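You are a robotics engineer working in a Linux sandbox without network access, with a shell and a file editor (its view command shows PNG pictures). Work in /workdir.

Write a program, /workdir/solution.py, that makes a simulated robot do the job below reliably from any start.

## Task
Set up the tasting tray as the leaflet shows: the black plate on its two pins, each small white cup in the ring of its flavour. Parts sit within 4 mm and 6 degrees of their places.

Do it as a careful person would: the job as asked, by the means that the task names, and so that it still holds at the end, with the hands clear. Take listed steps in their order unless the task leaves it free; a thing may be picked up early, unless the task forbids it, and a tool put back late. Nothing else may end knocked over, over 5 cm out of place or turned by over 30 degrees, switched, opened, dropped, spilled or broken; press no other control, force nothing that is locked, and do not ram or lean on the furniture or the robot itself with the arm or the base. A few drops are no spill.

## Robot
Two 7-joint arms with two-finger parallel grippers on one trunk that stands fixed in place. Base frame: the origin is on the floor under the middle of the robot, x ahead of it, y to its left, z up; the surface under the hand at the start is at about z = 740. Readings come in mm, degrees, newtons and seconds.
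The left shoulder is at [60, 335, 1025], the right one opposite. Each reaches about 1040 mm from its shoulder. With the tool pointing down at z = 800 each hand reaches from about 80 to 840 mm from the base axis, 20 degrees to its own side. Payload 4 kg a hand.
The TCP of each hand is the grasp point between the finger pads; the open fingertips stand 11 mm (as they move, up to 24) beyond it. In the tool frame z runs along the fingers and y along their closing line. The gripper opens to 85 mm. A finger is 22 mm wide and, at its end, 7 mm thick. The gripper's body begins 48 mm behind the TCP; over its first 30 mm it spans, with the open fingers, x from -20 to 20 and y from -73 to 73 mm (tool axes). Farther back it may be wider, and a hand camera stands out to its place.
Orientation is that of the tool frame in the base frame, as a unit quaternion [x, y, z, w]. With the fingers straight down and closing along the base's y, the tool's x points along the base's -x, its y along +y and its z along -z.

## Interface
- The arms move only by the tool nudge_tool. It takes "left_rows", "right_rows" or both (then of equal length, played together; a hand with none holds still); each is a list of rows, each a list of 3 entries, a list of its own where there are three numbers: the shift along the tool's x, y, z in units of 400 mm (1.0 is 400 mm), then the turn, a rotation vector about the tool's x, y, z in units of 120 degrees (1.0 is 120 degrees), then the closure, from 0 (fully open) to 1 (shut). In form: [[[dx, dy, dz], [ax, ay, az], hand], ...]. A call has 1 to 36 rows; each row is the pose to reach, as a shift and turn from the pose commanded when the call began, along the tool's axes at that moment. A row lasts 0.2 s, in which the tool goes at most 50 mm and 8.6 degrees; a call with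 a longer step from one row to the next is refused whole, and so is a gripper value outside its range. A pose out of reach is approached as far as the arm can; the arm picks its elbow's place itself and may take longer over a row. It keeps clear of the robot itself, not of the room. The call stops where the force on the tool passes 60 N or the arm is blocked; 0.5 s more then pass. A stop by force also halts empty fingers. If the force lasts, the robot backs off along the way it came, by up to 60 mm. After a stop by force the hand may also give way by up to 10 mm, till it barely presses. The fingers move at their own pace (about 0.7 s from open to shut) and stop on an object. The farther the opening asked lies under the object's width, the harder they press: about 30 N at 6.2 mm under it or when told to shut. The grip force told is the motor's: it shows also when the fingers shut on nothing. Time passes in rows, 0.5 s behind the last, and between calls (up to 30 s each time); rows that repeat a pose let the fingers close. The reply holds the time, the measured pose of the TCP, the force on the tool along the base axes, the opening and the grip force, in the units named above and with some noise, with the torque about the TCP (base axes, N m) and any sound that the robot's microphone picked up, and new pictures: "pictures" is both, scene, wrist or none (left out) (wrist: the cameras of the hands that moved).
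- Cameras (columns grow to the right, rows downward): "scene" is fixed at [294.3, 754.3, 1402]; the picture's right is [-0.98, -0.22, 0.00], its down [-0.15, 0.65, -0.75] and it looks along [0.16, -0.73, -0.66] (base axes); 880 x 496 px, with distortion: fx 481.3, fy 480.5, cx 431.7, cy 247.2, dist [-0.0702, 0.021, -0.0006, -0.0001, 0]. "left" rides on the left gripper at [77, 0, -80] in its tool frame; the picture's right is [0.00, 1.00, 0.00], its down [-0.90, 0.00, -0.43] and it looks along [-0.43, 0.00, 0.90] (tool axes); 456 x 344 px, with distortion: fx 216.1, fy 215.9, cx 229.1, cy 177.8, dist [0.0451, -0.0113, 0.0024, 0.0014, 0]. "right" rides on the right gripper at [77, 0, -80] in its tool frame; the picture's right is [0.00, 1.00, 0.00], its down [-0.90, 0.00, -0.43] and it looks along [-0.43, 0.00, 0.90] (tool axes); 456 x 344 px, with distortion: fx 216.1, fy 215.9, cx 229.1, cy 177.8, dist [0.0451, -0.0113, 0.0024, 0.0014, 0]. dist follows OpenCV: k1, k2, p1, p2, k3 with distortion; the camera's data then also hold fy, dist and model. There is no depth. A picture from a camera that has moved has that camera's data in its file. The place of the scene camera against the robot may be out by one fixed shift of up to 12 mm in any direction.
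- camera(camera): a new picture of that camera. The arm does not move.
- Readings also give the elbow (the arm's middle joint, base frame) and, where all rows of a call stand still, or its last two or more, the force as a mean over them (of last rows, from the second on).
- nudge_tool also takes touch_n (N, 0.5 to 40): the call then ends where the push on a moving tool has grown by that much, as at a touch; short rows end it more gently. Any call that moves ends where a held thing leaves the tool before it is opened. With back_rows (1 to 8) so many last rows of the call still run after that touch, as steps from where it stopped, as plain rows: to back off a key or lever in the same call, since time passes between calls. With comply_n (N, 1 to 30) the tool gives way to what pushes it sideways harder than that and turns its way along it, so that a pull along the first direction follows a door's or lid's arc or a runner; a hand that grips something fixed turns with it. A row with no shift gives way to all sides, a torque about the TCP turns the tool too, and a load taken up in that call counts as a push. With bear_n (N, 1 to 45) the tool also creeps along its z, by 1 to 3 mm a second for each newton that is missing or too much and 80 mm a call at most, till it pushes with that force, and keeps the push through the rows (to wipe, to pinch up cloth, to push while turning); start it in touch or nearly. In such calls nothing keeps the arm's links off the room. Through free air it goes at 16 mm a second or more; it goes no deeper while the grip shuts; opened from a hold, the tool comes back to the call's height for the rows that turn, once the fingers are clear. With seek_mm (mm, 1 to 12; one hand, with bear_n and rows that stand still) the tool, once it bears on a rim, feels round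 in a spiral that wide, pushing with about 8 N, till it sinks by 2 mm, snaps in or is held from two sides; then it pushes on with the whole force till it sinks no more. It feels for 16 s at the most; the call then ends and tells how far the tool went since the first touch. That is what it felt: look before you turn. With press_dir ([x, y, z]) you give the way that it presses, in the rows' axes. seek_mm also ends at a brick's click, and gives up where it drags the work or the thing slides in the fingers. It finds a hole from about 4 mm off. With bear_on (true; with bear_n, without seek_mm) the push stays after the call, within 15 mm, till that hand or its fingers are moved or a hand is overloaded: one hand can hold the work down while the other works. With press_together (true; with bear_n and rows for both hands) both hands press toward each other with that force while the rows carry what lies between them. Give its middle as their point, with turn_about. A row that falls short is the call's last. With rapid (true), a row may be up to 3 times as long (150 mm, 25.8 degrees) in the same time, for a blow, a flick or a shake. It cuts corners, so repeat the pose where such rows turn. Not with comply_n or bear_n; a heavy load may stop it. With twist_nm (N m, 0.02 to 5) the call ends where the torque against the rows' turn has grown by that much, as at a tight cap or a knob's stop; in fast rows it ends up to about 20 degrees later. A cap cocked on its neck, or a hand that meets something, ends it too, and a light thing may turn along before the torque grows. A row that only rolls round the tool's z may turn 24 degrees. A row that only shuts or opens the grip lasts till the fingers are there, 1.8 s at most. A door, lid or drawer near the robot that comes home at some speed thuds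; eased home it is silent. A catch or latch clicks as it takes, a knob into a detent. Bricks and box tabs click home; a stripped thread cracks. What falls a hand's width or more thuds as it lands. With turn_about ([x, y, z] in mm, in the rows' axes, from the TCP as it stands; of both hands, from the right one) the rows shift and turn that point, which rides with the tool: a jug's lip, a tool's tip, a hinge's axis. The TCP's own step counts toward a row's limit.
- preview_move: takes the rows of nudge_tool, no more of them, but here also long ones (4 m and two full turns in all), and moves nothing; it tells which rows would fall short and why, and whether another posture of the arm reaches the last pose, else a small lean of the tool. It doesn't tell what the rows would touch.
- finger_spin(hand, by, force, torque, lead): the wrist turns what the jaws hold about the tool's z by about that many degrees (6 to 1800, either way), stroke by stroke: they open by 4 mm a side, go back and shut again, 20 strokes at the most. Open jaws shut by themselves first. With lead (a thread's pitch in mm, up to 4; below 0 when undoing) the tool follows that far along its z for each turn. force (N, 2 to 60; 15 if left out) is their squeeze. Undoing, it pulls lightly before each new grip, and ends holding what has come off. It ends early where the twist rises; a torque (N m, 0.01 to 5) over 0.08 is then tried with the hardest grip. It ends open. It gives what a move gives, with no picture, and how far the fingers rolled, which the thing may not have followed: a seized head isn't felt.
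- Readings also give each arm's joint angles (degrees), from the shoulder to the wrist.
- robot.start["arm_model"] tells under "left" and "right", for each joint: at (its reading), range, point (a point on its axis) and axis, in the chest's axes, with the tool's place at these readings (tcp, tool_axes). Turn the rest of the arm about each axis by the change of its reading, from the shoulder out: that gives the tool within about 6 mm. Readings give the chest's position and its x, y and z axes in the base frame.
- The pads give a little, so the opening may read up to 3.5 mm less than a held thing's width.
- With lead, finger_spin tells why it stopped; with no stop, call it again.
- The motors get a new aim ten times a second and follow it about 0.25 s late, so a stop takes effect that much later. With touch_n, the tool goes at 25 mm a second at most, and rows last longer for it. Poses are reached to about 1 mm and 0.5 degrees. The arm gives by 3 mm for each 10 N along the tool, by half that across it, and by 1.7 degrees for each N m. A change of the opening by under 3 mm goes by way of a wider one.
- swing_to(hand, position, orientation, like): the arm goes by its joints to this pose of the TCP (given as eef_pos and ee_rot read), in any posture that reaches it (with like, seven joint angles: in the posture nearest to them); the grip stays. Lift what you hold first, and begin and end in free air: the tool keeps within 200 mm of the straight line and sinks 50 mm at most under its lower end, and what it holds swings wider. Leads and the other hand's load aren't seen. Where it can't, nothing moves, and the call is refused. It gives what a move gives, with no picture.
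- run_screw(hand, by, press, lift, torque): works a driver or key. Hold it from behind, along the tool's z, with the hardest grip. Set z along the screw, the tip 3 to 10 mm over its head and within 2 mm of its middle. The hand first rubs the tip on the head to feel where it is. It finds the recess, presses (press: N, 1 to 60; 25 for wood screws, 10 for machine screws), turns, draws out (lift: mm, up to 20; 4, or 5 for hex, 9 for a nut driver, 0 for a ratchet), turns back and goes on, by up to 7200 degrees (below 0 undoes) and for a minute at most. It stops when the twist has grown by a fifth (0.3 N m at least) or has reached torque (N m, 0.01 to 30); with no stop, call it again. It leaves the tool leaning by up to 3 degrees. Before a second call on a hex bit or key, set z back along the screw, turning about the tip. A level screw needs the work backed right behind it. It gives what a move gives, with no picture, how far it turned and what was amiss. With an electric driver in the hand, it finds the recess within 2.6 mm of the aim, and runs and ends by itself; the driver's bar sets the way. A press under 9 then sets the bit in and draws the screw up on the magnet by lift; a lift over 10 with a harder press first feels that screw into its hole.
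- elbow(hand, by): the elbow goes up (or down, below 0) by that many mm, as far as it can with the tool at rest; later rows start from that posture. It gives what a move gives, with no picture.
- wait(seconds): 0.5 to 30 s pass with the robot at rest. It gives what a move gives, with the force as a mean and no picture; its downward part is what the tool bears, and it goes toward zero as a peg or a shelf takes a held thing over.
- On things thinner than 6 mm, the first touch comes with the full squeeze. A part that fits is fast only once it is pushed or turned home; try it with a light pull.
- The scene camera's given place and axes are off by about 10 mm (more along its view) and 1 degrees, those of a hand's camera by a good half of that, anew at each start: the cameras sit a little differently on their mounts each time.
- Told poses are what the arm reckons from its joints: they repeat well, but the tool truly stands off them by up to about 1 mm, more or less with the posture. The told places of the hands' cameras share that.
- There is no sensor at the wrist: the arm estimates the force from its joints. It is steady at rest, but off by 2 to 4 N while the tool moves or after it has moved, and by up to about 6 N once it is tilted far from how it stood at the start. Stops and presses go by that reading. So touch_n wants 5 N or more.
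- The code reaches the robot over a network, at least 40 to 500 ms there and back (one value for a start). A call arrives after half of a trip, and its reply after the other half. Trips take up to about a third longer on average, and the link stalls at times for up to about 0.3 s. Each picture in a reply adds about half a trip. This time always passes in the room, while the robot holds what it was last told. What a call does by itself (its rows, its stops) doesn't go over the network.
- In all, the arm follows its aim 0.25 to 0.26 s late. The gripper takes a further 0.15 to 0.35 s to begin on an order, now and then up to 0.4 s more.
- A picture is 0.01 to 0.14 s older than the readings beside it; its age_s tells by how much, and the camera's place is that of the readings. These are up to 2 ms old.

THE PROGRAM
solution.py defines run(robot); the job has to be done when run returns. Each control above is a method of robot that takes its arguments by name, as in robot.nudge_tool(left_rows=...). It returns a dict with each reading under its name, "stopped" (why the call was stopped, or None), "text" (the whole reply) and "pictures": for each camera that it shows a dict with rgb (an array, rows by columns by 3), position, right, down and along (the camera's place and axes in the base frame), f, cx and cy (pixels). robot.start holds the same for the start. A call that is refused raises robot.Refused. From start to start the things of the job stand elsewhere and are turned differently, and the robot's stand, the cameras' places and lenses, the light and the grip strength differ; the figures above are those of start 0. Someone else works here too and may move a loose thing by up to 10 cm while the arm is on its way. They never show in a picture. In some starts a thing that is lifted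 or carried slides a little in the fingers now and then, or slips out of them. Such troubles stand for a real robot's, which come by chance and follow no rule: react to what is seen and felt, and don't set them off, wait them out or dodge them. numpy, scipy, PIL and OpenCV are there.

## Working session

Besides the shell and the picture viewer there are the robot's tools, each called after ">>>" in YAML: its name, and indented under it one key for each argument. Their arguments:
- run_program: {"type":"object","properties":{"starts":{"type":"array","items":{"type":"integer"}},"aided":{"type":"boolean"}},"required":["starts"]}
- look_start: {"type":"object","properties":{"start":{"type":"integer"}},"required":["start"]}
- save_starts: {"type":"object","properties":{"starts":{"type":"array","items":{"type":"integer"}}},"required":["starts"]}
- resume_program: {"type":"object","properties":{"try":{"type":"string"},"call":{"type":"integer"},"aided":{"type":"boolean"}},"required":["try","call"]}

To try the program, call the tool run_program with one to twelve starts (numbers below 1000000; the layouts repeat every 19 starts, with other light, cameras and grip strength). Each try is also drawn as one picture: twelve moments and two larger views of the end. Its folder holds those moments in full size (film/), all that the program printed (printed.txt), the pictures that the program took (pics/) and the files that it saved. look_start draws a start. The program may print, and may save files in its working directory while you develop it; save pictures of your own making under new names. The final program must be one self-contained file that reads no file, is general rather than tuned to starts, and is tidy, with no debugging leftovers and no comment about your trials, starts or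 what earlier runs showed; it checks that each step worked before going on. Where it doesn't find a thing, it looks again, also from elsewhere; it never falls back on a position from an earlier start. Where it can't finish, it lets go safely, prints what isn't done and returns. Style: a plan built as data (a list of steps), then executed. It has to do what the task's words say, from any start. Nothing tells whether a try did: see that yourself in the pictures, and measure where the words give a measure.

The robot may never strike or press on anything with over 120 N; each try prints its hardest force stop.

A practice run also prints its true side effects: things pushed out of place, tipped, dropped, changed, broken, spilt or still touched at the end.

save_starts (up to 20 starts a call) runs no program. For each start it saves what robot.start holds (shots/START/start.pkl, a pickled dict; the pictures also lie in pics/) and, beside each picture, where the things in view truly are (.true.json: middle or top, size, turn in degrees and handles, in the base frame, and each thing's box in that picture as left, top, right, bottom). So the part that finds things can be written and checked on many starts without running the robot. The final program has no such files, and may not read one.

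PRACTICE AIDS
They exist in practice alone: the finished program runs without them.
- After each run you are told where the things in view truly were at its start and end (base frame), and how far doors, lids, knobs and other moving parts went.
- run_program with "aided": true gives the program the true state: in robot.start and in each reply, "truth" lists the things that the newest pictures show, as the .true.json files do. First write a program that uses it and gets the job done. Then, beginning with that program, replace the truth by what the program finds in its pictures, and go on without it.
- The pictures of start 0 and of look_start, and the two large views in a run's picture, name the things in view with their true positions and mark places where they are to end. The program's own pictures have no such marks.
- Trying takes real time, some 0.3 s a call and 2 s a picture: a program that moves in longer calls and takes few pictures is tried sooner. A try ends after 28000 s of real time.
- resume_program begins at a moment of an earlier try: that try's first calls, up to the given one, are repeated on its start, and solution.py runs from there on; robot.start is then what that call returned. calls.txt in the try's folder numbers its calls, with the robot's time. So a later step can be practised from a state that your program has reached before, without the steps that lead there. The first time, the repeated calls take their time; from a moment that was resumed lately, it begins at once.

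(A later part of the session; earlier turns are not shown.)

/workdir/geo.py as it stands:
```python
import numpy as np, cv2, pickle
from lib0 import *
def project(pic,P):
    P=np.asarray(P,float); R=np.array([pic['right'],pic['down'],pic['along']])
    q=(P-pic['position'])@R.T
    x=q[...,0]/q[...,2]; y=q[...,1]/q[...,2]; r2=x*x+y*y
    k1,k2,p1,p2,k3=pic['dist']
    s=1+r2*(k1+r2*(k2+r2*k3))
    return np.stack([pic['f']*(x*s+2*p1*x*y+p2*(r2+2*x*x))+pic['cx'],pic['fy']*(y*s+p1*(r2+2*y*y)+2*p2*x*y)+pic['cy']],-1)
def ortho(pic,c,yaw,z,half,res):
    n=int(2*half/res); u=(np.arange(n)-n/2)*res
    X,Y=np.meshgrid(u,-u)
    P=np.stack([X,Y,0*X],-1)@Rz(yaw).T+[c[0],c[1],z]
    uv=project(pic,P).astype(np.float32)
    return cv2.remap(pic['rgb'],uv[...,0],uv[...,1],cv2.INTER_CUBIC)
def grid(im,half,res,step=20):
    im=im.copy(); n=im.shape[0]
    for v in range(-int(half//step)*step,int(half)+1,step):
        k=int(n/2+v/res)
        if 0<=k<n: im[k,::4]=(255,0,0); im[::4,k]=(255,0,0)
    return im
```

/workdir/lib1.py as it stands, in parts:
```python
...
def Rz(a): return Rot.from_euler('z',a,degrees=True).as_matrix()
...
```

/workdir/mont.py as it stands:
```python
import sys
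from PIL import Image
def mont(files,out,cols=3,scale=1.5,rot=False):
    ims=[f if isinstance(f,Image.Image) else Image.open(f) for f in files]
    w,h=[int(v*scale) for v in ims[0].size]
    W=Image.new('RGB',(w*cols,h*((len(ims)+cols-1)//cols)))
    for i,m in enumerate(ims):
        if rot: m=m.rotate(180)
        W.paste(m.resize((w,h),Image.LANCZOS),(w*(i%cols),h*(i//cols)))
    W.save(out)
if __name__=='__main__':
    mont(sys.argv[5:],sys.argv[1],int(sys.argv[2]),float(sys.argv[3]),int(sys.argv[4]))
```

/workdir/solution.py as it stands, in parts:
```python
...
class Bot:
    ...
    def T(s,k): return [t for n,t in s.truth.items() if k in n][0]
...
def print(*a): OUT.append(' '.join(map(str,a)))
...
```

>>> run_program:
  starts: [1]
  aided: true

```text
start 1: the program ran to its end; ended at 77 s after 43 calls; force stops 0; side effects: taste strawberry broken; taste green tea broken; taste mango broken; picture: runs/017_start1/film.png
truly, at the start (base frame, mm): wooden tasting board middle [684.0, 129.0, 767.0], turned -115.0 degrees; black ring plate middle [610.0, 473.0, 761.0], turned -8.0 degrees; small white chocolate cup middle [481.0, 116.0, 779.0], turned -93.0 degrees; small white strawberry cup middle [724.0, -246.0, 780.0], turned -29.0 degrees; small white green tea cup middle [623.0, -296.0, 781.0], turned -169.0 degrees; small white mango cup middle [788.0, -119.0, 782.0], turned -151.0 degrees
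truly, at the end (base frame, mm): wooden tasting board middle [684.0, 129.0, 767.0], turned -115.0 degrees; black ring plate middle [610.0, 473.0, 761.0], turned -8.0 degrees; small white chocolate cup middle [481.0, 116.0, 779.0], turned -93.0 degrees; small white strawberry cup middle [726.0, -246.0, 780.0], turned 2.0 degrees; small white green tea cup middle [624.0, -296.0, 781.0], turned -160.0 degrees; small white mango cup middle [789.0, -119.0, 782.0], turned -143.0 degrees; spoon carton middle [970.0, -310.0, 770.0], turned -96.0 degrees
```

```bash
cd /workdir && grep ^G runs/017*/out.txt
```

```text
G mango 75 53.6/0.0(2.7)L10
G green 75 52.0/0.0(2.6)L10
G straw 75 52.8/5.1(4.7) 52.5/0.1(2.6)L10
```

```bash
cd /workdir; sed -n "/h='right'; print/,\$p" runs/008_start13/solution.py; sed -n "/^def go/,\$p" runs/007_start13/solution.py | tail -22; grep -h '^G' runs/007_start{6,10,13,18}/out.txt | cut -c1-110
```

```text
    h='right'; print('G shut',G([0]))
    p,yaw,lean=at('straw',790.)
    V={'A53':lambda:(G([66]),G([53],1)),'B51':lambda:(G([66]),G([51],1)),'Cmv52':lambda:(G([66],0,-1.5),G([52],1,1.5)),
       'D55-51':lambda:(G([66]),G([55.2]),G([51],1)),'Efar52':lambda:(G([85]),G([52],1)),'Fnear52':lambda:(G([66]),G([58]),G([52],1))}
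    for k,f in V.items(): print('G',k,*[f()[-1] for i in range(6)])
    G([80]); b.move(h,p+[0,0,130],yaw,lean); b.move(h,PARK[h],180,-12)
    h='left'; p,yaw,lean=at('plate',776.)
    for o in (23,22,21,19): print('G knob',o,*[(G([36]),G([o],1))[-1] for i in range(6)])
    G([60])
        b.last=robot.swing_to(hand=h,position=PARK[h],orientation=list(Rot.from_matrix(ori(180,-12)).as_quat()),like=[0,20,0,85,0,65,0])
    h='right'
    def G(o,n=0):
        t=b.last['time']
        b.g[h]=1-o/85.3
        r=[robot.nudge_tool(right_rows=[[[0,0,0],[0,0,0],b.g[h]]])]
        r+=[robot.wait(seconds=.5) for i in range(n)]; b.last=r[-1]
        return ' '.join('%.1f/%.1f'%(k[h+'_opening'],k[h+'_grasp_force']) for k in r)+' (%.1f)'%(r[0]['time']-t)+('LEFT' if r[0]['stopped'] else '')
    print('G shut',G(0,1))
    for k,o in zip(('choc','straw','green','mango'),rng.permutation([55,54.6,54.2,53.6,53,52,51])):
        p=np.array(b.T(k)['centre'][:2]+[790.]); yaw=radial(h,p)+180; lean=-15 if stretch(h,p,yaw,0)>450 else 0
        b.move(h,p+[0,0,110],yaw,lean,g=0)
        b.move(h,p+[0,0,60],yaw,lean,g=.1,tag='cuphover')
        p[:2]=b.T(k)['centre'][:2]; b.move(h,p+[0,0,60],yaw,lean,g=.1)
        b.move(h,p,yaw,lean,step=20)
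        G(64); b.snap(h,'before')
        a=G(o,2)
        b.move(h,p+[0,0,30],yaw,lean,tag='cupheld',step=15)
        print('G',k,o,'|',a,'| lifted',b.T(k)['foot_top_z'][0]-740,b.last[h+'_opening'],b.last[h+'_grasp_force'],'rel',round(yaw-b.T(k)['yaw'])%180)
        b.move(h,p,yaw,lean,step=10)
        G(75); b.snap(h,'after')
        b.move(h,p+[0,0,110],yaw,lean)
G shut 0.0/19.8 0.0/20.5 (2.1)
G choc 53.6 | 55.6/3.4 55.6/3.5 55.6/3.3 (1.5) | lifted 29.0 55.6 3.0 rel 71
G straw 53.0 | 53.7/6.0 54.0/1.8 54.0/2.6 (2.1) | lifted 31.0 54.0 1.7 rel 118
G green 54.6 | 55.1/2.0 55.1/1.3 55.1/1.9 (1.5) | lifted 30.0 55.1 1.5 rel 93
G mango 52.0 | 53.7/3.4 53.7/3.7 53.7/3.1 (1.4) | lifted 28.0 53.7 3.2 rel 119
G shut 0.0/29.8 0.0/29.1 (2.0)
G choc 51.0 | 54.2/11.1 54.2/10.7 54.2/10.8 (1.6) | lifted 30.0 54.2 11.6 rel 135
G straw 53.6 | 53.6/4.3 53.6/3.9 53.6/3.6 (1.7) | lifted 29.0 53.3 3.1 rel 153
G green 55.0 | 55.5/0.3 55.5/0.7 55.5/0.6 (1.7) | lifted 0.0 55.2 0.1 rel 27
G mango 54.6 | 54.9/1.4 54.9/1.4 54.9/1.4 (1.7) | lifted 29.0 54.9 1.0 rel 114
G shut 0.0/22.1 0.0/22.5 (1.6)
G choc 53.6 | 55.2/3.8 55.2/4.3 55.2/4.4 (1.4) | lifted 29.0 55.2 4.0 rel 157
G straw 54.2 | 54.8/1.8 54.8/1.7 54.8/2.1 (1.2) | lifted 29.0 54.8 1.7 rel 177
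G green 53.0 | 54.4/4.5 54.0/3.2 54.0/2.6 (2.5)LEFT | lifted 30.0 54.0 2.9 rel 170
G mango 52.0 | 54.0/3.5 54.0/3.1 54.0/3.2 (1.4) | lifted 29.0 53.5 3.1 rel 151
G shut 0.0/20.2 0.0/19.7 (1.7)
G choc 54.6 | 55.1/2.0 55.1/1.9 55.1/1.9 (1.3) | lifted 30.0 55.1 1.6 rel 99
G straw 55.0 | 54.3/3.2 54.3/2.2 54.3/3.2 (1.3) | lifted 28.0 54.3 2.5 rel 3
G green 54.2 | 54.3/3.7 54.3/2.9 54.3/3.3 (1.3) | lifted 29.0 54.1 2.9 rel 32
G mango 52.0 | 53.3/6.1 53.3/5.5 53.3/5.3 (1.2) | lifted 28.0 53.3 4.7 rel 104
```

```bash
cd /workdir && python3 -c "
import pickle
from PIL import Image
from mont import mont
L=pickle.load(open('runs/004_start0/log.pkl','rb'))
M=pickle.load(open('runs/011_start13/log.pkl','rb'))
N=pickle.load(open('runs/013_start4/log.pkl','rb'))
print([(i,l['tag']) for i,l in enumerate(N)][10:19])
mont([Image.fromarray(l['pic']['rgb']) for l in [L[23],L[25],L[31],L[36],L[42],L[43],M[-3],M[-1],N[16]]],'pics/m.png',3,1.15)
"
```

```text
[(10, 'cupheld'), (11, 'after'), (12, 'cuphigh'), (13, 'cuphover'), (14, 'before'), (15, 'cupheld'), (16, 'cupheld'), (17, 'after'), (18, 'cuphigh')]
```

View /workdir/pics/m.png

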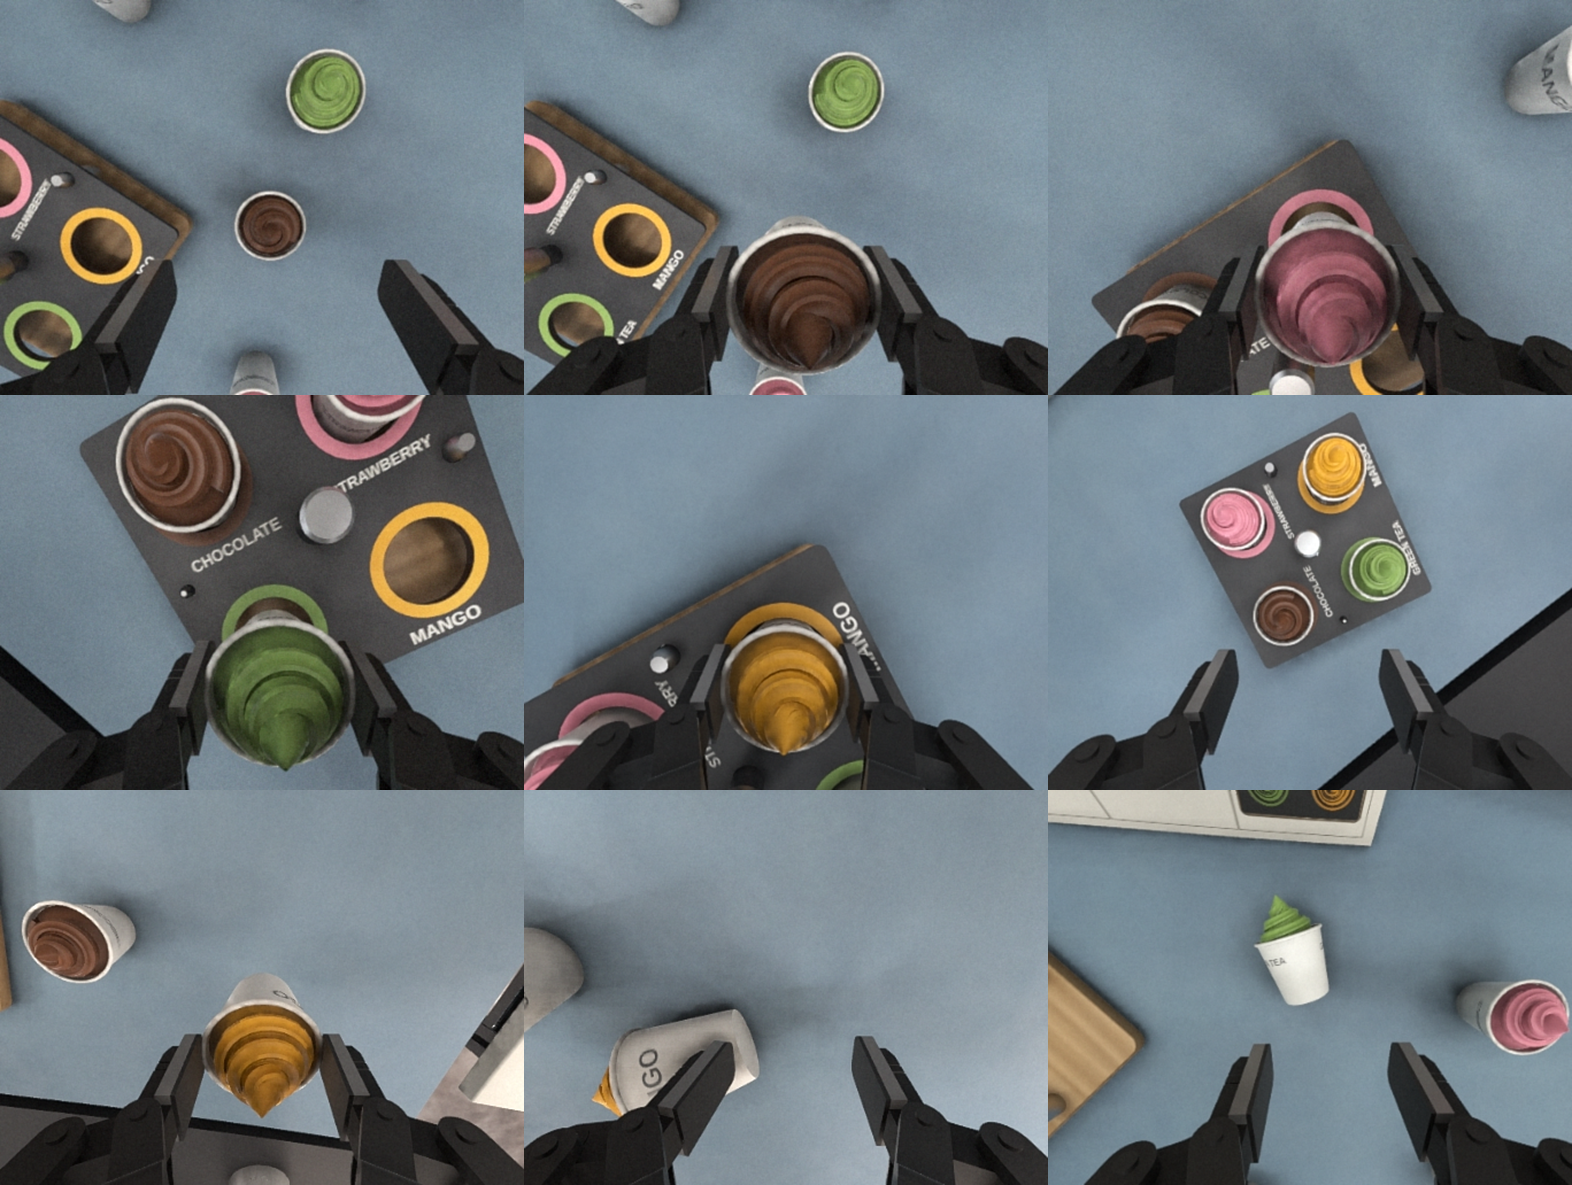

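```bash
cd /workdir && mkdir -p src && python3 -c "
import pickle
s=pickle.load(open('shots/0/start.pkl','rb')); m=s['arm_model']['left']
print([ (k, v if k!='joints' else [j['range'] for j in v]) for k,v in m.items()] if isinstance(m,dict) else m)" | cut -c1-600
cat > src/a_base.py <<'E'
"""Sets up the tasting tray: the plate on its two pins, then each cup in the ring of its flavour.

Lengths are in mm and angles in degrees. A pose is a 4 x 4 matrix in the base frame; the frame of a
part has its origin in the middle of its foot.
"""
import itertools
from collections import namedtuple

import cv2
import numpy as np
from scipy import ndimage
from scipy.spatial import cKDTree
from scipy.spatial.transform import Rotation

TABLE_Z = 740.0

BOARD_HALF, BOARD_TOP = 100.0, 17.0
PIN_X, PIN_SEAT, PIN_TOP = 83.0, 40.0, 54.0
SEAT_R, POST_R, THICK_R, THIN_R = 11.0, 6.0, 5.0, 3.0

PLATE_HALF, PLATE_TOP, RING_R = 97.0, 6.0, 33.0
KNOB_R, KNOB_TOP, KNOB_HOLD = 12.0, 42.0, 34.0
RINGS = {"chocolate": (-50, 50), "strawberry": (50, 50), "green tea": (-50, -50), "mango": (50, -50)}

FOOT_R, RIM_R, RIM_Z, SWIRL_TOP = 19.5, 27.3, 53.0, 82.0

SHOULDER = {"left": np.array([60.0, 335, 1025]), "right": np.array([60.0, -335, 1025])}
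SIDE = {"left": 1, "right": -1}
REST = {"left": (450, 660, 1080), "right": (480, -480, 1080)}
WRIST_BACK, REACH = 309.5, (275.0, 712.0)
CAMERA_AT = np.array([77.0, 0, -80])
FULL_OPEN = 85.3


class Trouble(Exception):
    """A step did not go as planned."""


# ---------------------------------------------------------------- geometry

def turn(vector):
    return cv2.Rodrigues(np.radians(np.asarray(vector, float)))[0]


def turn_of(matrix):
    return Rotation.from_matrix(matrix[:3, :3]).as_rotvec(degrees=True)


def frame(place=(0, 0, 0), rotation=(0, 0, 0)):
    pose = np.eye(4)
    pose[:3, :3], pose[:3, 3] = turn(rotation), place
    return pose


def flat(xy, yaw=0.0, z=TABLE_Z):
    return frame((xy[0], xy[1], z), (0, 0, yaw))


def nudged(pose, change):
    """The pose shifted by change[:3] and turned about its own origin by change[3:]."""
    new = frame(pose[:3, 3] + change[:3], change[3:6])
    new[:3, :3] = new[:3, :3] @ pose[:3, :3]
    return new


def raised(pose, by):
    return frame((0, 0, by)) @ pose


def carry(pose, points):
    return np.asarray(points, float) @ pose[:3, :3].T + pose[:3, 3]


def wrap(angle):
    return (angle + 180) % 360 - 180


def bearing(vector):
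    return np.degrees(np.arctan2(vector[1], vector[0]))


def yaw_of(pose):
    return bearing(pose[:2, 1]) - 90


def tilt_of(pose):
    return np.degrees(np.arccos(np.clip(pose[2, 2], -1, 1)))


def apart(a, b):
    """The distance of two poses as seen from above."""
    return np.linalg.norm(a[:2, 3] - b[:2, 3])


def circle(radius, z, count, centre=(0, 0)):
    angles = np.linspace(0, 2 * np.pi, count, endpoint=False)
    return np.c_[centre[0] + radius * np.cos(angles), centre[1] + radius * np.sin(angles), np.full(count, z)]


def tool_pose(place, yaw, lean):
    """Fingers down, closing on a level line; a positive lean swings their tips to the camera's side."""
    return flat(place, yaw, place[2]) @ frame(rotation=(0, 180 + lean, 0))


def easy_yaw(hand, place):
    """The yaw in the middle of the wrist's range: the camera is on the far side of the hand."""
    return bearing(np.asarray(place)[:2] - SHOULDER[hand][:2]) + 180


def stretch(hand, tool):
    return np.linalg.norm(carry(tool, (0, 0, -WRIST_BACK)) - SHOULDER[hand])


def in_reach(hand, *tools):
    return all(REACH[0] < stretch(hand, tool) < REACH[1] for tool in tools)


def finger_length(opening):
    """How far the fingertips stand beyond the TCP."""
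    return np.sqrt(57.15 ** 2 - (opening / 2 - 5.4) ** 2) - 32.5


E
cat > src/d_arm.py <<'E'
# ---------------------------------------------------------------- the arms

class Arm:
    """One arm with its gripper and its camera."""

    def __init__(self, robot, hand):
        self.robot, self.hand = robot, hand
        self.reply = robot.start
        self.asked = FULL_OPEN
        self.mount = np.zeros(6)
        self.calibrated = False
        self.resting = False

    def read(self, name):
        return np.array(self.reply[f"{self.hand}_{name}"], float)

    @property
    def tool(self):
        return frame(self.read("eef_pos"), Rotation.from_quat(self.read("ee_rot")).as_rotvec(degrees=True))

    def picture(self):
        shot = self.robot.camera(camera=self.hand)["pictures"][self.hand]
        return View(shot, self.mount, self.tool, float(self.read("opening")))

    def play(self, poses, **options):
        """Goes through the poses, one row each; returns why the call was stopped, if it was."""
        steps = [np.linalg.inv(self.tool) @ pose for pose in poses]
        closure = float(np.clip(1 - self.asked / FULL_OPEN, 0, 1))
        rows = [[(step[:3, 3] / 400).tolist(), (turn_of(step) / 120).tolist(), closure] for step in steps]
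        self.resting = False
        self.reply = self.robot.nudge_tool(**{f"{self.hand}_rows": rows}, **options)
        return self.reply["stopped"]

    def way(self, goal, pace):
        """A straight way to the goal; the hand turns the way round that its wrist allows."""
        start = self.tool
        twist = -SIDE[self.hand] * self.read("joint angles")[6]
        twist += wrap(yaw_of(start) - easy_yaw(self.hand, goal[:3, 3]) - twist)
        swing = wrap(yaw_of(goal) - yaw_of(start))
        if abs(twist + swing) > 185 and abs(swing) > 15:
            swing -= 360 * np.sign(twist + swing)
        rest = turn_of(np.linalg.inv(nudged(start, np.r_[0, 0, 0, 0, 0, swing])) @ goal)
        shift = goal[:3, 3] - start[:3, 3]
        count = int(max(np.linalg.norm(shift) / pace, np.hypot(swing, np.linalg.norm(rest)) / min(7, pace / 4))) + 1
        return [nudged(start, share * np.r_[shift, 0, 0, swing]) @ frame(rotation=share * rest)
                for share in np.arange(1, count + 1) / count]

    def move(self, goal, pace=40, within=3.0):
        """Moves through free air, and makes sure that the tool has arrived."""
        for _ in range(4):
            poses = self.way(goal, pace) + [goal]
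            for first in range(0, len(poses), 22):
                stopped = self.play(poses[first:first + 22])
                if stopped:
                    raise Trouble(f"the {self.hand} arm was {stopped}")
            miss = np.linalg.norm(self.tool[:3, 3] - goal[:3, 3])
            if miss < within:
                return
        if miss > 3 * within + 2:
            raise Trouble(f"the {self.hand} arm stays {miss:.0f} mm short of its aim")

    def grip(self, opening):
        self.asked = opening
        self.play([self.tool])

    def swing_to_rest(self):
        goal = tool_pose(REST[self.hand], 180, 12)
        self.reply = self.robot.swing_to(hand=self.hand, position=list(REST[self.hand]), like=[0, 20, 0, 85, 0, 65, 0],
                                         orientation=Rotation.from_matrix(goal[:3, :3]).as_quat().tolist())
        self.resting = True

    def rest(self):
        if not self.resting:
            self.move(tool_pose(REST[self.hand], 180, 12), within=10)
            self.resting = True


E
{ cat src/a_base.py src/d_arm.py; cat <<'E'
import pickle
def run(robot):
    L=[]; T={}
    def snap(a,tag):
        r=robot.camera(camera=a.hand)
        for t in r['truth']: T[t['name']]=t
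        L.append(dict(tag=tag,hand=a.hand,pic=r['pictures'][a.hand],read={k:v for k,v in a.reply.items() if k not in('pictures','truth')},truth=dict(T),seen=[t['name'] for t in r['truth']]))
    def at(k,z): return np.array([t for n,t in T.items() if k in n][0]['centre'][:2]+[z*1.])
    def look(a,target,dist,tw,tag,lean=12):
        t=tool_pose(target,easy_yaw(a.hand,target)+tw,lean)
        t=t@frame(-CAMERA_AT-dist*np.array([-np.sin(.21),0,np.cos(.21)]))
        d=target-SHOULDER[a.hand]; d[2]=0; d*=5/np.linalg.norm(d)
        while stretch(a.hand,t)>REACH[1]: t[:3,3]-=d
        while stretch(a.hand,t)<REACH[0]: t[:3,3]+=d
        a.move(t); snap(a,tag)
    A={h:Arm(robot,h) for h in SHOULDER}; l,r=A['left'],A['right']
    try:
        for a in (l,r): a.swing_to_rest()
        for a,y in((r,-170),(l,350)):
            for x in (460,640): a.move(tool_pose((x,y,1080),180,12)); snap(a,'over')
            if a is r:
                for k in ('choc','straw','green','mango'):
                    if at(k,0)[1]<200: look(r,at(k,793),190,0,'cuphover')
                r.rest()
        for tw in (0,-90,90): look(l,at('plate',746),235,tw,'plate')
        for tw in (90,0,-90): look(l,at('board',757),235,tw,'board')
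        b=[t for n,t in T.items() if 'board' in n][0]
        tw=(b['yaw']+90-easy_yaw('left',at('board',0))+90)%180-90
        for lean in (12,-15,35): look(l,at('board',785),165,tw,'pins',lean)
    finally: pickle.dump(L,open('log.pkl','wb'))
E
} > solution.py
```

```text
[('at', [1.12, 23.14, -42.07, 80.78, 15.31, 81.82, 136.98]), ('range', [[-175.0, 175.0], [-126.0, 126.0], [-175.0, 175.0], [2.0, 145.0], [-175.0, 175.0], [-117.0, 117.0], [-175.0, 175.0]]), ('point', [[60.0, 330.0, -128.4], [60.1, 335.4, 0.0], [142.9, 340.1, 193.4], [221.6, 333.9, 388.6], [368.4, 188.4, 360.9], [444.9, 116.7, 346.0], [444.8, 116.1, 178.6]]), ('axis', [[0.0, 0.0, -1.0], [0.0196, 0.9998, 0.0], [0.393, -0.0077, 0.9195], [0.6305, 0.7302, -0.2633], [0.7237, -0.6756, -0.1407], [0.6822, 0.7312, -0.002], [-0.0002, -0.0026, -1.0]]), ('slides', [False, False, False, False, False, False,
```

>>> run_program:
  starts: [100,101,102,103,104,105,106,107,109,110,116,118]
  aided: true

```text
start 100: the program ran to its end; ended at 77 s after 38 calls; force stops 0; side effects: none; picture: runs/018_start100/film.png
truly, at the start (base frame, mm): wooden tasting board middle [496.0, 172.0, 767.0], turned -86.0 degrees; black ring plate middle [576.0, 538.0, 761.0], turned 168.0 degrees; small white chocolate cup middle [500.0, -296.0, 779.0], turned -131.0 degrees; small white strawberry cup middle [325.0, -133.0, 780.0], turned -152.0 degrees; small white green tea cup middle [509.0, -77.0, 781.0], turned 93.0 degrees; small white mango cup middle [610.0, -24.0, 782.0], turned -172.0 degrees; leaflet middle [810.0, 109.0, 873.0], turned -106.0 degrees
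truly, at the end (base frame, mm): wooden tasting board middle [496.0, 172.0, 767.0], turned -86.0 degrees; black ring plate middle [576.0, 538.0, 761.0], turned 168.0 degrees; small white chocolate cup middle [500.0, -296.0, 779.0], turned -131.0 degrees; small white strawberry cup middle [325.0, -133.0, 780.0], turned -152.0 degrees; small white green tea cup middle [509.0, -77.0, 781.0], turned 93.0 degrees; small white mango cup middle [610.0, -24.0, 782.0], turned -172.0 degrees; leaflet middle [810.0, 109.0, 873.0], turned -106.0 degrees; black draw lever middle [554.0, -760.0, 812.0], turned -90.0 degrees; steel draw valve middle [490.0, -760.0, 770.0], turned -90.0 degrees; cream draw lever middle [554.0, -820.0, 812.0], turned -90.0 degrees

start 101: the program ran to its end; ended at 65 s after 38 calls; force stops 0; side effects: none; picture: runs/018_start101/film.png
truly, at the start (base frame, mm): wooden tasting board middle [583.0, 168.0, 767.0], turned -92.0 degrees; black ring plate middle [519.0, 531.0, 761.0], turned -128.0 degrees; small white chocolate cup middle [493.0, -14.0, 779.0], turned 146.0 degrees; small white strawberry cup middle [700.0, -220.0, 780.0], turned -112.0 degrees; small white green tea cup middle [355.0, -94.0, 781.0], turned -53.0 degrees; small white mango cup middle [534.0, -134.0, 782.0], turned -97.0 degrees; spoon carton middle [870.0, -260.0, 770.0], turned -96.0 degrees
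truly, at the end (base frame, mm): wooden tasting board middle [583.0, 168.0, 767.0], turned -92.0 degrees; black ring plate middle [519.0, 531.0, 761.0], turned -128.0 degrees; small white chocolate cup middle [445.0, 16.0, 779.0], turned 148.0 degrees; small white strawberry cup middle [700.0, -220.0, 780.0], turned -112.0 degrees; small white green tea cup middle [355.0, -94.0, 781.0], turned -53.0 degrees; small white mango cup middle [534.0, -134.0, 782.0], turned -97.0 degrees; leaflet middle [836.0, 122.0, 873.0], turned -83.0 degrees; black draw lever middle [554.0, -760.0, 812.0], turned -90.0 degrees; steel draw valve middle [490.0, -760.0, 770.0], turned -90.0 degrees; cream draw lever middle [554.0, -820.0, 812.0], turned -90.0 degrees

start 102: the program ran to its end; ended at 75 s after 38 calls; force stops 0; side effects: none; picture: runs/018_start102/film.png
truly, at the start (base frame, mm): wooden tasting board middle [464.0, 126.0, 767.0], turned 85.0 degrees; black ring plate middle [562.0, 427.0, 761.0], turned -79.0 degrees; small white chocolate cup middle [642.0, -214.0, 779.0], turned -124.0 degrees; small white strawberry cup middle [584.0, -67.0, 780.0], turned 83.0 degrees; small white green tea cup middle [702.0, 134.0, 781.0], turned 138.0 degrees; small white mango cup middle [716.0, -92.0, 782.0], turned -70.0 degrees; black draw lever middle [604.0, -810.0, 812.0], turned -90.0 degrees; steel draw valve middle [540.0, -810.0, 770.0], turned -90.0 degrees; cream draw lever middle [604.0, -870.0, 812.0], turned -90.0 degrees; steel draw valve middle [540.0, -870.0, 770.0], turned -90.0 degrees; green drying board middle [540.0, -870.0, 750.0], turned -90.0 degrees; brown draw lever middle [604.0, -930.0, 812.0], turned -90.0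 degrees; steel draw valve middle [540.0, -930.0, 770.0], turned -90.0 degrees; leaflet middle [890.0, 175.0, 873.0], turned -95.0 degrees
truly, at the end (base frame, mm): wooden tasting board middle [464.0, 126.0, 767.0], turned 85.0 degrees; black ring plate middle [562.0, 427.0, 761.0], turned -79.0 degrees; small white chocolate cup middle [642.0, -214.0, 779.0], turned -124.0 degrees; small white strawberry cup middle [584.0, -67.0, 780.0], turned 83.0 degrees; small white green tea cup middle [702.0, 134.0, 781.0], turned 138.0 degrees; small white mango cup middle [716.0, -92.0, 782.0], turned -70.0 degrees; black draw lever middle [604.0, -810.0, 812.0], turned -90.0 degrees

start 103: the program ran to its end; ended at 81 s after 36 calls; force stops 0; side effects: none; picture: runs/018_start103/film.png
truly, at the start (base frame, mm): wooden tasting board middle [581.0, 225.0, 767.0], turned 108.0 degrees; black ring plate middle [568.0, 506.0, 761.0], turned 129.0 degrees; small white chocolate cup middle [448.0, 40.0, 779.0], turned 135.0 degrees; small white strawberry cup middle [395.0, 261.0, 780.0], turned -124.0 degrees; small white green tea cup middle [595.0, -16.0, 781.0], turned 107.0 degrees; small white mango cup middle [425.0, -80.0, 782.0], turned 69.0 degrees; spoon carton middle [870.0, -210.0, 770.0], turned -96.0 degrees; leaflet middle [854.0, 235.0, 873.0], turned -93.0 degrees
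truly, at the end (base frame, mm): wooden tasting board middle [581.0, 225.0, 767.0], turned 108.0 degrees; black ring plate middle [568.0, 506.0, 761.0], turned 129.0 degrees; small white chocolate cup middle [448.0, 40.0, 779.0], turned 135.0 degrees; small white strawberry cup middle [395.0, 261.0, 780.0], turned -124.0 degrees; small white mango cup middle [425.0, -80.0, 782.0], turned 69.0 degrees; leaflet middle [854.0, 235.0, 873.0], turned -93.0 degrees; black draw lever middle [554.0, -710.0, 812.0], turned -90.0 degrees; steel draw valve middle [490.0, -710.0, 770.0], turned -90.0 degrees; cream draw lever middle [554.0, -770.0, 812.0], turned -90.0 degrees; steel draw valve middle [490.0, -770.0, 770.0], turned -90.0 degrees; green drying board middle [490.0, -770.0, 750.0], turned -90.0 degrees; brown draw lever middle [554.0, -830.0, 812.0], turned -90.0 degrees

start 104: the program ran to its end; ended at 74 s after 38 calls; force stops 0; side effects: none; picture: runs/018_start104/film.png
truly, at the start (base frame, mm): wooden tasting board middle [461.0, 255.0, 767.0], turned 4.0 degrees; black ring plate middle [533.0, 529.0, 761.0], turned -46.0 degrees; small white chocolate cup middle [781.0, -76.0, 779.0], turned 175.0 degrees; small white strawberry cup middle [425.0, 1.0, 780.0], turned -69.0 degrees; small white green tea cup middle [736.0, 179.0, 781.0], turned -168.0 degrees; small white mango cup middle [566.0, 71.0, 782.0], turned 50.0 degrees
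truly, at the end (base frame, mm): wooden tasting board middle [461.0, 255.0, 767.0], turned 4.0 degrees; black ring plate middle [533.0, 529.0, 761.0], turned -46.0 degrees; small white chocolate cup middle [781.0, -76.0, 779.0], turned 175.0 degrees; small white strawberry cup middle [425.0, 1.0, 780.0], turned -69.0 degrees; small white green tea cup middle [736.0, 179.0, 781.0], turned -168.0 degrees; small white mango cup middle [566.0, 71.0, 782.0], turned 50.0 degrees; black draw lever middle [604.0, -660.0, 812.0], turned -90.0 degrees; steel draw valve middle [540.0, -660.0, 770.0], turned -90.0 degrees; cream draw lever middle [604.0, -720.0, 812.0], turned -90.0 degrees; steel draw valve middle [540.0, -720.0, 770.0], turned -90.0 degrees; green drying board middle [540.0, -720.0, 750.0], turned -90.0 degrees; brown draw lever middle [604.0, -780.0, 812.0], turned -90.0 degrees; steel draw valve middle [540.0, -780.0, 770.0], turned -90.0 degrees

start 105: the program ran to its end; ended at 74 s after 38 calls; force stops 0; side effects: none; picture: runs/018_start105/film.png
truly, at the start (base frame, mm): wooden tasting board middle [610.0, 113.0, 767.0], turned -100.0 degrees; black ring plate middle [483.0, 391.0, 761.0], turned -138.0 degrees; small white chocolate cup middle [514.0, -100.0, 779.0], turned 71.0 degrees; small white strawberry cup middle [439.0, -202.0, 780.0], turned -135.0 degrees; small white green tea cup middle [692.0, -381.0, 781.0], turned -33.0 degrees; small white mango cup middle [650.0, -239.0, 782.0], turned -105.0 degrees
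truly, at the end (base frame, mm): wooden tasting board middle [610.0, 113.0, 767.0], turned -100.0 degrees; black ring plate middle [483.0, 391.0, 761.0], turned -138.0 degrees; small white chocolate cup middle [514.0, -100.0, 779.0], turned 71.0 degrees; small white strawberry cup middle [439.0, -202.0, 780.0], turned -135.0 degrees; small white green tea cup middle [692.0, -381.0, 781.0], turned -33.0 degrees; small white mango cup middle [650.0, -239.0, 782.0], turned -105.0 degrees; leaflet middle [907.0, 54.0, 873.0], turned -92.0 degrees

start 106: the program ran to its end; ended at 74 s after 38 calls; force stops 0; side effects: none; picture: runs/018_start106/film.png
truly, at the start (base frame, mm): wooden tasting board middle [667.0, 63.0, 767.0], turned -89.0 degrees; black ring plate middle [511.0, 357.0, 761.0], turned -71.0 degrees; small white chocolate cup middle [470.0, -29.0, 779.0], turned -49.0 degrees; small white strawberry cup middle [563.0, -145.0, 780.0], turned -96.0 degrees; small white green tea cup middle [402.0, -249.0, 781.0], turned 20.0 degrees; small white mango cup middle [747.0, -263.0, 782.0], turned -24.0 degrees
truly, at the end (base frame, mm): wooden tasting board middle [667.0, 63.0, 767.0], turned -89.0 degrees; black ring plate middle [511.0, 357.0, 761.0], turned -71.0 degrees; small white chocolate cup middle [470.0, -29.0, 779.0], turned -49.0 degrees; small white strawberry cup middle [563.0, -145.0, 780.0], turned -96.0 degrees; small white green tea cup middle [402.0, -249.0, 781.0], turned 20.0 degrees; small white mango cup middle [747.0, -263.0, 782.0], turned -24.0 degrees; leaflet middle [912.0, 98.0, 873.0], turned -89.0 degrees; black draw lever middle [654.0, -810.0, 812.0], turned -90.0 degrees

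start 107: the program ran to its end; ended at 77 s after 36 calls; force stops 0; side effects: none; picture: runs/018_start107/film.png
truly, at the start (base frame, mm): wooden tasting board middle [570.0, 222.0, 767.0], turned 85.0 degrees; black ring plate middle [594.0, 614.0, 761.0], turned 3.0 degrees; small white chocolate cup middle [525.0, -22.0, 779.0], turned 86.0 degrees; small white strawberry cup middle [376.0, 64.0, 780.0], turned -1.0 degrees; small white green tea cup middle [552.0, 61.0, 781.0], turned 159.0 degrees; small white mango cup middle [365.0, 318.0, 782.0], turned -50.0 degrees
truly, at the end (base frame, mm): wooden tasting board middle [616.0, 252.0, 767.0], turned 85.0 degrees; black ring plate middle [594.0, 614.0, 761.0], turned 3.0 degrees; small white chocolate cup middle [525.0, -22.0, 779.0], turned 86.0 degrees; small white strawberry cup middle [376.0, 64.0, 780.0], turned -1.0 degrees; small white green tea cup middle [552.0, 61.0, 781.0], turned 159.0 degrees; small white mango cup middle [365.0, 318.0, 782.0], turned -50.0 degrees; black draw lever middle [554.0, -660.0, 812.0], turned -90.0 degrees; leaflet middle [855.0, 190.0, 873.0], turned -89.0 degrees; steel draw valve middle [490.0, -660.0, 770.0], turned -90.0 degrees; cream draw lever middle [554.0, -720.0, 812.0], turned -90.0 degrees; steel draw valve middle [490.0, -720.0, 770.0], turned -90.0 degrees; brown draw lever middle [554.0, -780.0, 812.0], turned -90.0 degrees; green drying board middle [490.0, -720.0, 750.0], turned -90.0 degrees; steel draw valve middle [490.0, -780.0, 770.0], turned -90.0 degrees

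start 109: the program ran to its end; ended at 77 s after 39 calls; force stops 0; side effects: none; picture: runs/018_start109/film.png
truly, at the start (base frame, mm): wooden tasting board middle [553.0, 270.0, 767.0], turned 143.0 degrees; black ring plate middle [447.0, 573.0, 761.0], turned 12.0 degrees; small white chocolate cup middle [411.0, -88.0, 779.0], turned -112.0 degrees; small white strawberry cup middle [602.0, 48.0, 780.0], turned 3.0 degrees; small white green tea cup middle [736.0, -151.0, 781.0], turned 150.0 degrees; small white mango cup middle [717.0, -26.0, 782.0], turned -11.0 degrees; leaflet middle [854.0, 322.0, 873.0], turned -89.0 degrees
truly, at the end (base frame, mm): wooden tasting board middle [553.0, 270.0, 767.0], turned 143.0 degrees; black ring plate middle [447.0, 573.0, 761.0], turned 12.0 degrees; small white chocolate cup middle [411.0, -88.0, 779.0], turned -112.0 degrees; small white strawberry cup middle [602.0, 48.0, 780.0], turned 3.0 degrees; small white green tea cup middle [736.0, -151.0, 781.0], turned 150.0 degrees; small white mango cup middle [717.0, -26.0, 782.0], turned -11.0 degrees; black draw lever middle [554.0, -710.0, 812.0], turned -90.0 degrees; leaflet middle [854.0, 322.0, 873.0], turned -89.0 degrees; steel draw valve middle [490.0, -710.0, 770.0], turned -90.0 degrees; cream draw lever middle [554.0, -770.0, 812.0], turned -90.0 degrees; steel draw valve middle [490.0, -770.0, 770.0], turned -90.0 degrees; green drying board middle [490.0, -770.0, 750.0], turned -90.0 degrees; brown draw lever middle [554.0, -830.0, 812.0], turned -90.0 degrees

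start 110: the program ran to its end; ended at 64 s after 38 calls; force stops 0; side effects: none; picture: runs/018_start110/film.png
truly, at the start (base frame, mm): wooden tasting board middle [453.0, 70.0, 767.0], turned -175.0 degrees; black ring plate middle [553.0, 385.0, 761.0], turned -85.0 degrees; small white chocolate cup middle [646.0, -100.0, 779.0], turned -163.0 degrees; small white strawberry cup middle [515.0, -137.0, 780.0], turned 77.0 degrees; small white green tea cup middle [640.0, 96.0, 781.0], turned 162.0 degrees; small white mango cup middle [680.0, 185.0, 782.0], turned -86.0 degrees; leaflet middle [846.0, 61.0, 873.0], turned -95.0 degrees
truly, at the end (base frame, mm): wooden tasting board middle [453.0, 70.0, 767.0], turned -175.0 degrees; black ring plate middle [553.0, 385.0, 761.0], turned -85.0 degrees; small white chocolate cup middle [646.0, -100.0, 779.0], turned -163.0 degrees; small white strawberry cup middle [515.0, -137.0, 780.0], turned 77.0 degrees; small white green tea cup middle [640.0, 96.0, 781.0], turned 162.0 degrees; small white mango cup middle [680.0, 185.0, 782.0], turned -86.0 degrees; leaflet middle [846.0, 61.0, 873.0], turned -95.0 degrees; black draw lever middle [554.0, -810.0, 812.0], turned -90.0 degrees

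start 116: the program ran to its end; ended at 72 s after 37 calls; force stops 0; side effects: none; picture: runs/018_start116/film.png
truly, at the start (base frame, mm): wooden tasting board middle [546.0, 241.0, 767.0], turned -11.0 degrees; black ring plate middle [651.0, 521.0, 761.0], turned -2.0 degrees; small white chocolate cup middle [752.0, -187.0, 779.0], turned 154.0 degrees; small white strawberry cup middle [592.0, 10.0, 780.0], turned -3.0 degrees; small white green tea cup middle [769.0, 39.0, 781.0], turned -104.0 degrees; small white mango cup middle [768.0, 236.0, 782.0], turned 134.0 degrees
truly, at the end (base frame, mm): wooden tasting board middle [546.0, 241.0, 767.0], turned -11.0 degrees; black ring plate middle [651.0, 521.0, 761.0], turned -2.0 degrees; small white chocolate cup middle [752.0, -187.0, 779.0], turned 154.0 degrees; small white strawberry cup middle [592.0, 10.0, 780.0], turned -3.0 degrees; small white green tea cup middle [769.0, 39.0, 781.0], turned -104.0 degrees; small white mango cup middle [768.0, 236.0, 782.0], turned 134.0 degrees; black draw lever middle [654.0, -710.0, 812.0], turned -90.0 degrees; steel draw valve middle [590.0, -710.0, 770.0], turned -90.0 degrees; cream draw lever middle [654.0, -770.0, 812.0], turned -90.0 degrees; leaflet middle [943.0, 299.0, 873.0], turned -90.0 degrees; steel draw valve middle [590.0, -770.0, 770.0], turned -90.0 degrees

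start 118: the program ran to its end; ended at 61 s after 38 calls; force stops 0; side effects: none; picture: runs/018_start118/film.png
truly, at the start (base frame, mm): wooden tasting board middle [680.0, 81.0, 767.0], turned -128.0 degrees; black ring plate middle [818.0, 386.0, 761.0], turned 57.0 degrees; small white chocolate cup middle [604.0, -379.0, 779.0], turned -134.0 degrees; small white strawberry cup middle [781.0, -363.0, 780.0], turned -161.0 degrees; small white green tea cup middle [754.0, -217.0, 781.0], turned 40.0 degrees; small white mango cup middle [536.0, -170.0, 782.0], turned -154.0 degrees
truly, at the end (base frame, mm): wooden tasting board middle [680.0, 81.0, 767.0], turned -128.0 degrees; black ring plate middle [818.0, 386.0, 761.0], turned 57.0 degrees; small white chocolate cup middle [604.0, -379.0, 779.0], turned -134.0 degrees; small white strawberry cup middle [781.0, -363.0, 780.0], turned -161.0 degrees; small white green tea cup middle [754.0, -217.0, 781.0], turned 40.0 degrees; small white mango cup middle [536.0, -170.0, 782.0], turned -154.0 degrees; leaflet middle [976.0, -18.0, 873.0], turned -85.0 degrees
```

```bash
cd /workdir && cat > cstat.py <<'E'
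from geo import *
import glob
from PIL import Image
from mont import mont
import matplotlib; matplotlib.use('Agg')
E
python3 -c "import matplotlib" 2>&1; cat > cstat.py <<'E'
from geo import *
import glob
from PIL import Image
from mont import mont
R={'choc':(-50,50),'straw':(50,50),'green':(-50,-50),'mango':(50,-50)}
def T(l,k): return [t for n,t in l['truth'].items() if k in n and 'drying' not in n][0]
def samp(l,P):
    uv=np.round(project(l['pic'],P)).astype(int); ok=(uv[:,0]>0)&(uv[:,0]<455)&(uv[:,1]>0)&(uv[:,1]<220)
    return cv2.GaussianBlur(l['pic']['rgb'].astype(np.float32),(0,0),.7)[uv[ok,1],uv[ok,0]]
a=np.linspace(0,6.28,40); C=np.c_[np.cos(a),np.sin(a),0*a]
S={}; ims=[]
for d in sorted(glob.glob('runs/018_*')):
    L=pickle.load(open(d+'/log.pkl','rb')); ref={}
    for l in L:
        if l['tag']=='over' and l['hand'] not in ref: ref[l['hand']]=np.median(l['pic']['rgb'][20:220,80:380].reshape(-1,3),0)
    print(d[-3:],ref['right'],ref['left'],end=' | '); ims.append(Image.fromarray(L[1]['pic']['rgb']))
    for l in L:
        def add(k,P): S.setdefault(k,[]).append(np.log((samp(l,P)+6)/(ref[l['hand']]+6)))
        if l['tag']=='plate':
            t=T(l,'plate'); c=np.array(t['centre'][:2]+[746.])
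            for k,v in R.items(): add('ring '+k,c+Rz(t['yaw'])@[*v,0]+C*29)
            add('plate',c+np.array([[x,y,0] for x in (-5,0,5) for y in (-80,-60,-40,40,60,80)])@Rz(t['yaw']).T); add('table',c+C*155)
        if l['tag']=='board': add('wood',np.array(T(l,'tasting board')['centre'][:2]+[757.])+C*40)
    for l,k in zip([l for l in L if l['tag']=='cuphover'],[k for k in R if T(L[1],k+(' tea' if k=='green' else ''))['centre'][1]<200]):
        add('swirl '+k,np.array(T(l,k+(' tea' if k=='green' else ''))['centre'][:2]+[800.])+C*11); add('shade',np.array(T(l,k+(' tea' if k=='green' else ''))['centre'][:2]+[793.])+C*42)
print()
for k,v in S.items():
    v=np.concatenate(v); f=np.c_[v[:,0]-v[:,1],v[:,2]-v[:,1],v.mean(1)]
    print('%-12s'%k,*[np.round(np.percentile(f[:,i],[15,50,85]),2) for i in range(3)])
mont(ims,'pics/m.png',4,.8)
E
python3 cstat.py
```

```text
Traceback (most recent call last):
  File "<string>", line 1, in <module>
    import matplotlib
ModuleNotFoundError: No module named 'matplotlib'
100 [119. 132. 151.] [130. 141. 146.] | 101 [135. 153. 168.] [129. 136. 140.] | 102 [114. 120. 128.] [ 90. 109. 118.] | 103 [121. 136. 146.] [134. 150. 152.] | 104 [157. 176. 198.] [155. 174. 188.] | 105 [133. 146. 158.] [128. 146. 158.] | 106 [120. 135. 147.] [118. 134. 147.] | 107 [143. 154. 165.] [162. 178. 186.] | 109 [126. 149. 169.] [134. 164. 187.] | 110 [124. 145. 163.] [105. 120. 131.] | 116 [127. 136. 142.] [124. 136. 141.] | 118 [141. 160. 173.] [116. 138. 155.] | 
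ring choc    [0.14 0.34 0.43] [-0.23 -0.15 -0.02] [-0.56 -0.42 -0.31]
ring straw   [0.15 0.45 0.54] [-0.    0.03  0.05] [-0.5   0.08  0.27]
ring green   [-0.03 -0.01  0.04] [-0.52 -0.42 -0.08] [-0.48 -0.11  0.07]
ring mango   [0.15 0.34 0.4 ] [-0.83 -0.59 -0.07] [-0.5  -0.08  0.14]
plate        [0.12 0.13 0.15] [-0.06 -0.04 -0.02] [-0.7  -0.53 -0.37]
table        [-0.03 -0.01  0.  ] [0.02 0.04 0.06] [-0.14 -0.03  0.06]
wood         [0.29 0.31 0.33] [-0.35 -0.32 -0.28] [-0.07  0.04  0.16]
swirl choc   [0.44 0.49 0.52] [-0.35 -0.32 -0.26] [-0.85 -0.66 -0.5 ]
shade        [-0.01 -0.    0.01] [-0.    0.01  0.02] [-0.23 -0.11 -0.  ]
swirl straw  [0.56 0.6  0.63] [0.01 0.02 0.04] [-0.13  0.04  0.19]
swirl green  [-0.06 -0.05 -0.03] [-0.67 -0.64 -0.59] [-0.36 -0.19 -0.07]
swirl mango  [0.43 0.45 0.48] [-1.19 -1.08 -0.97] [-0.36 -0.2  -0.06]
```

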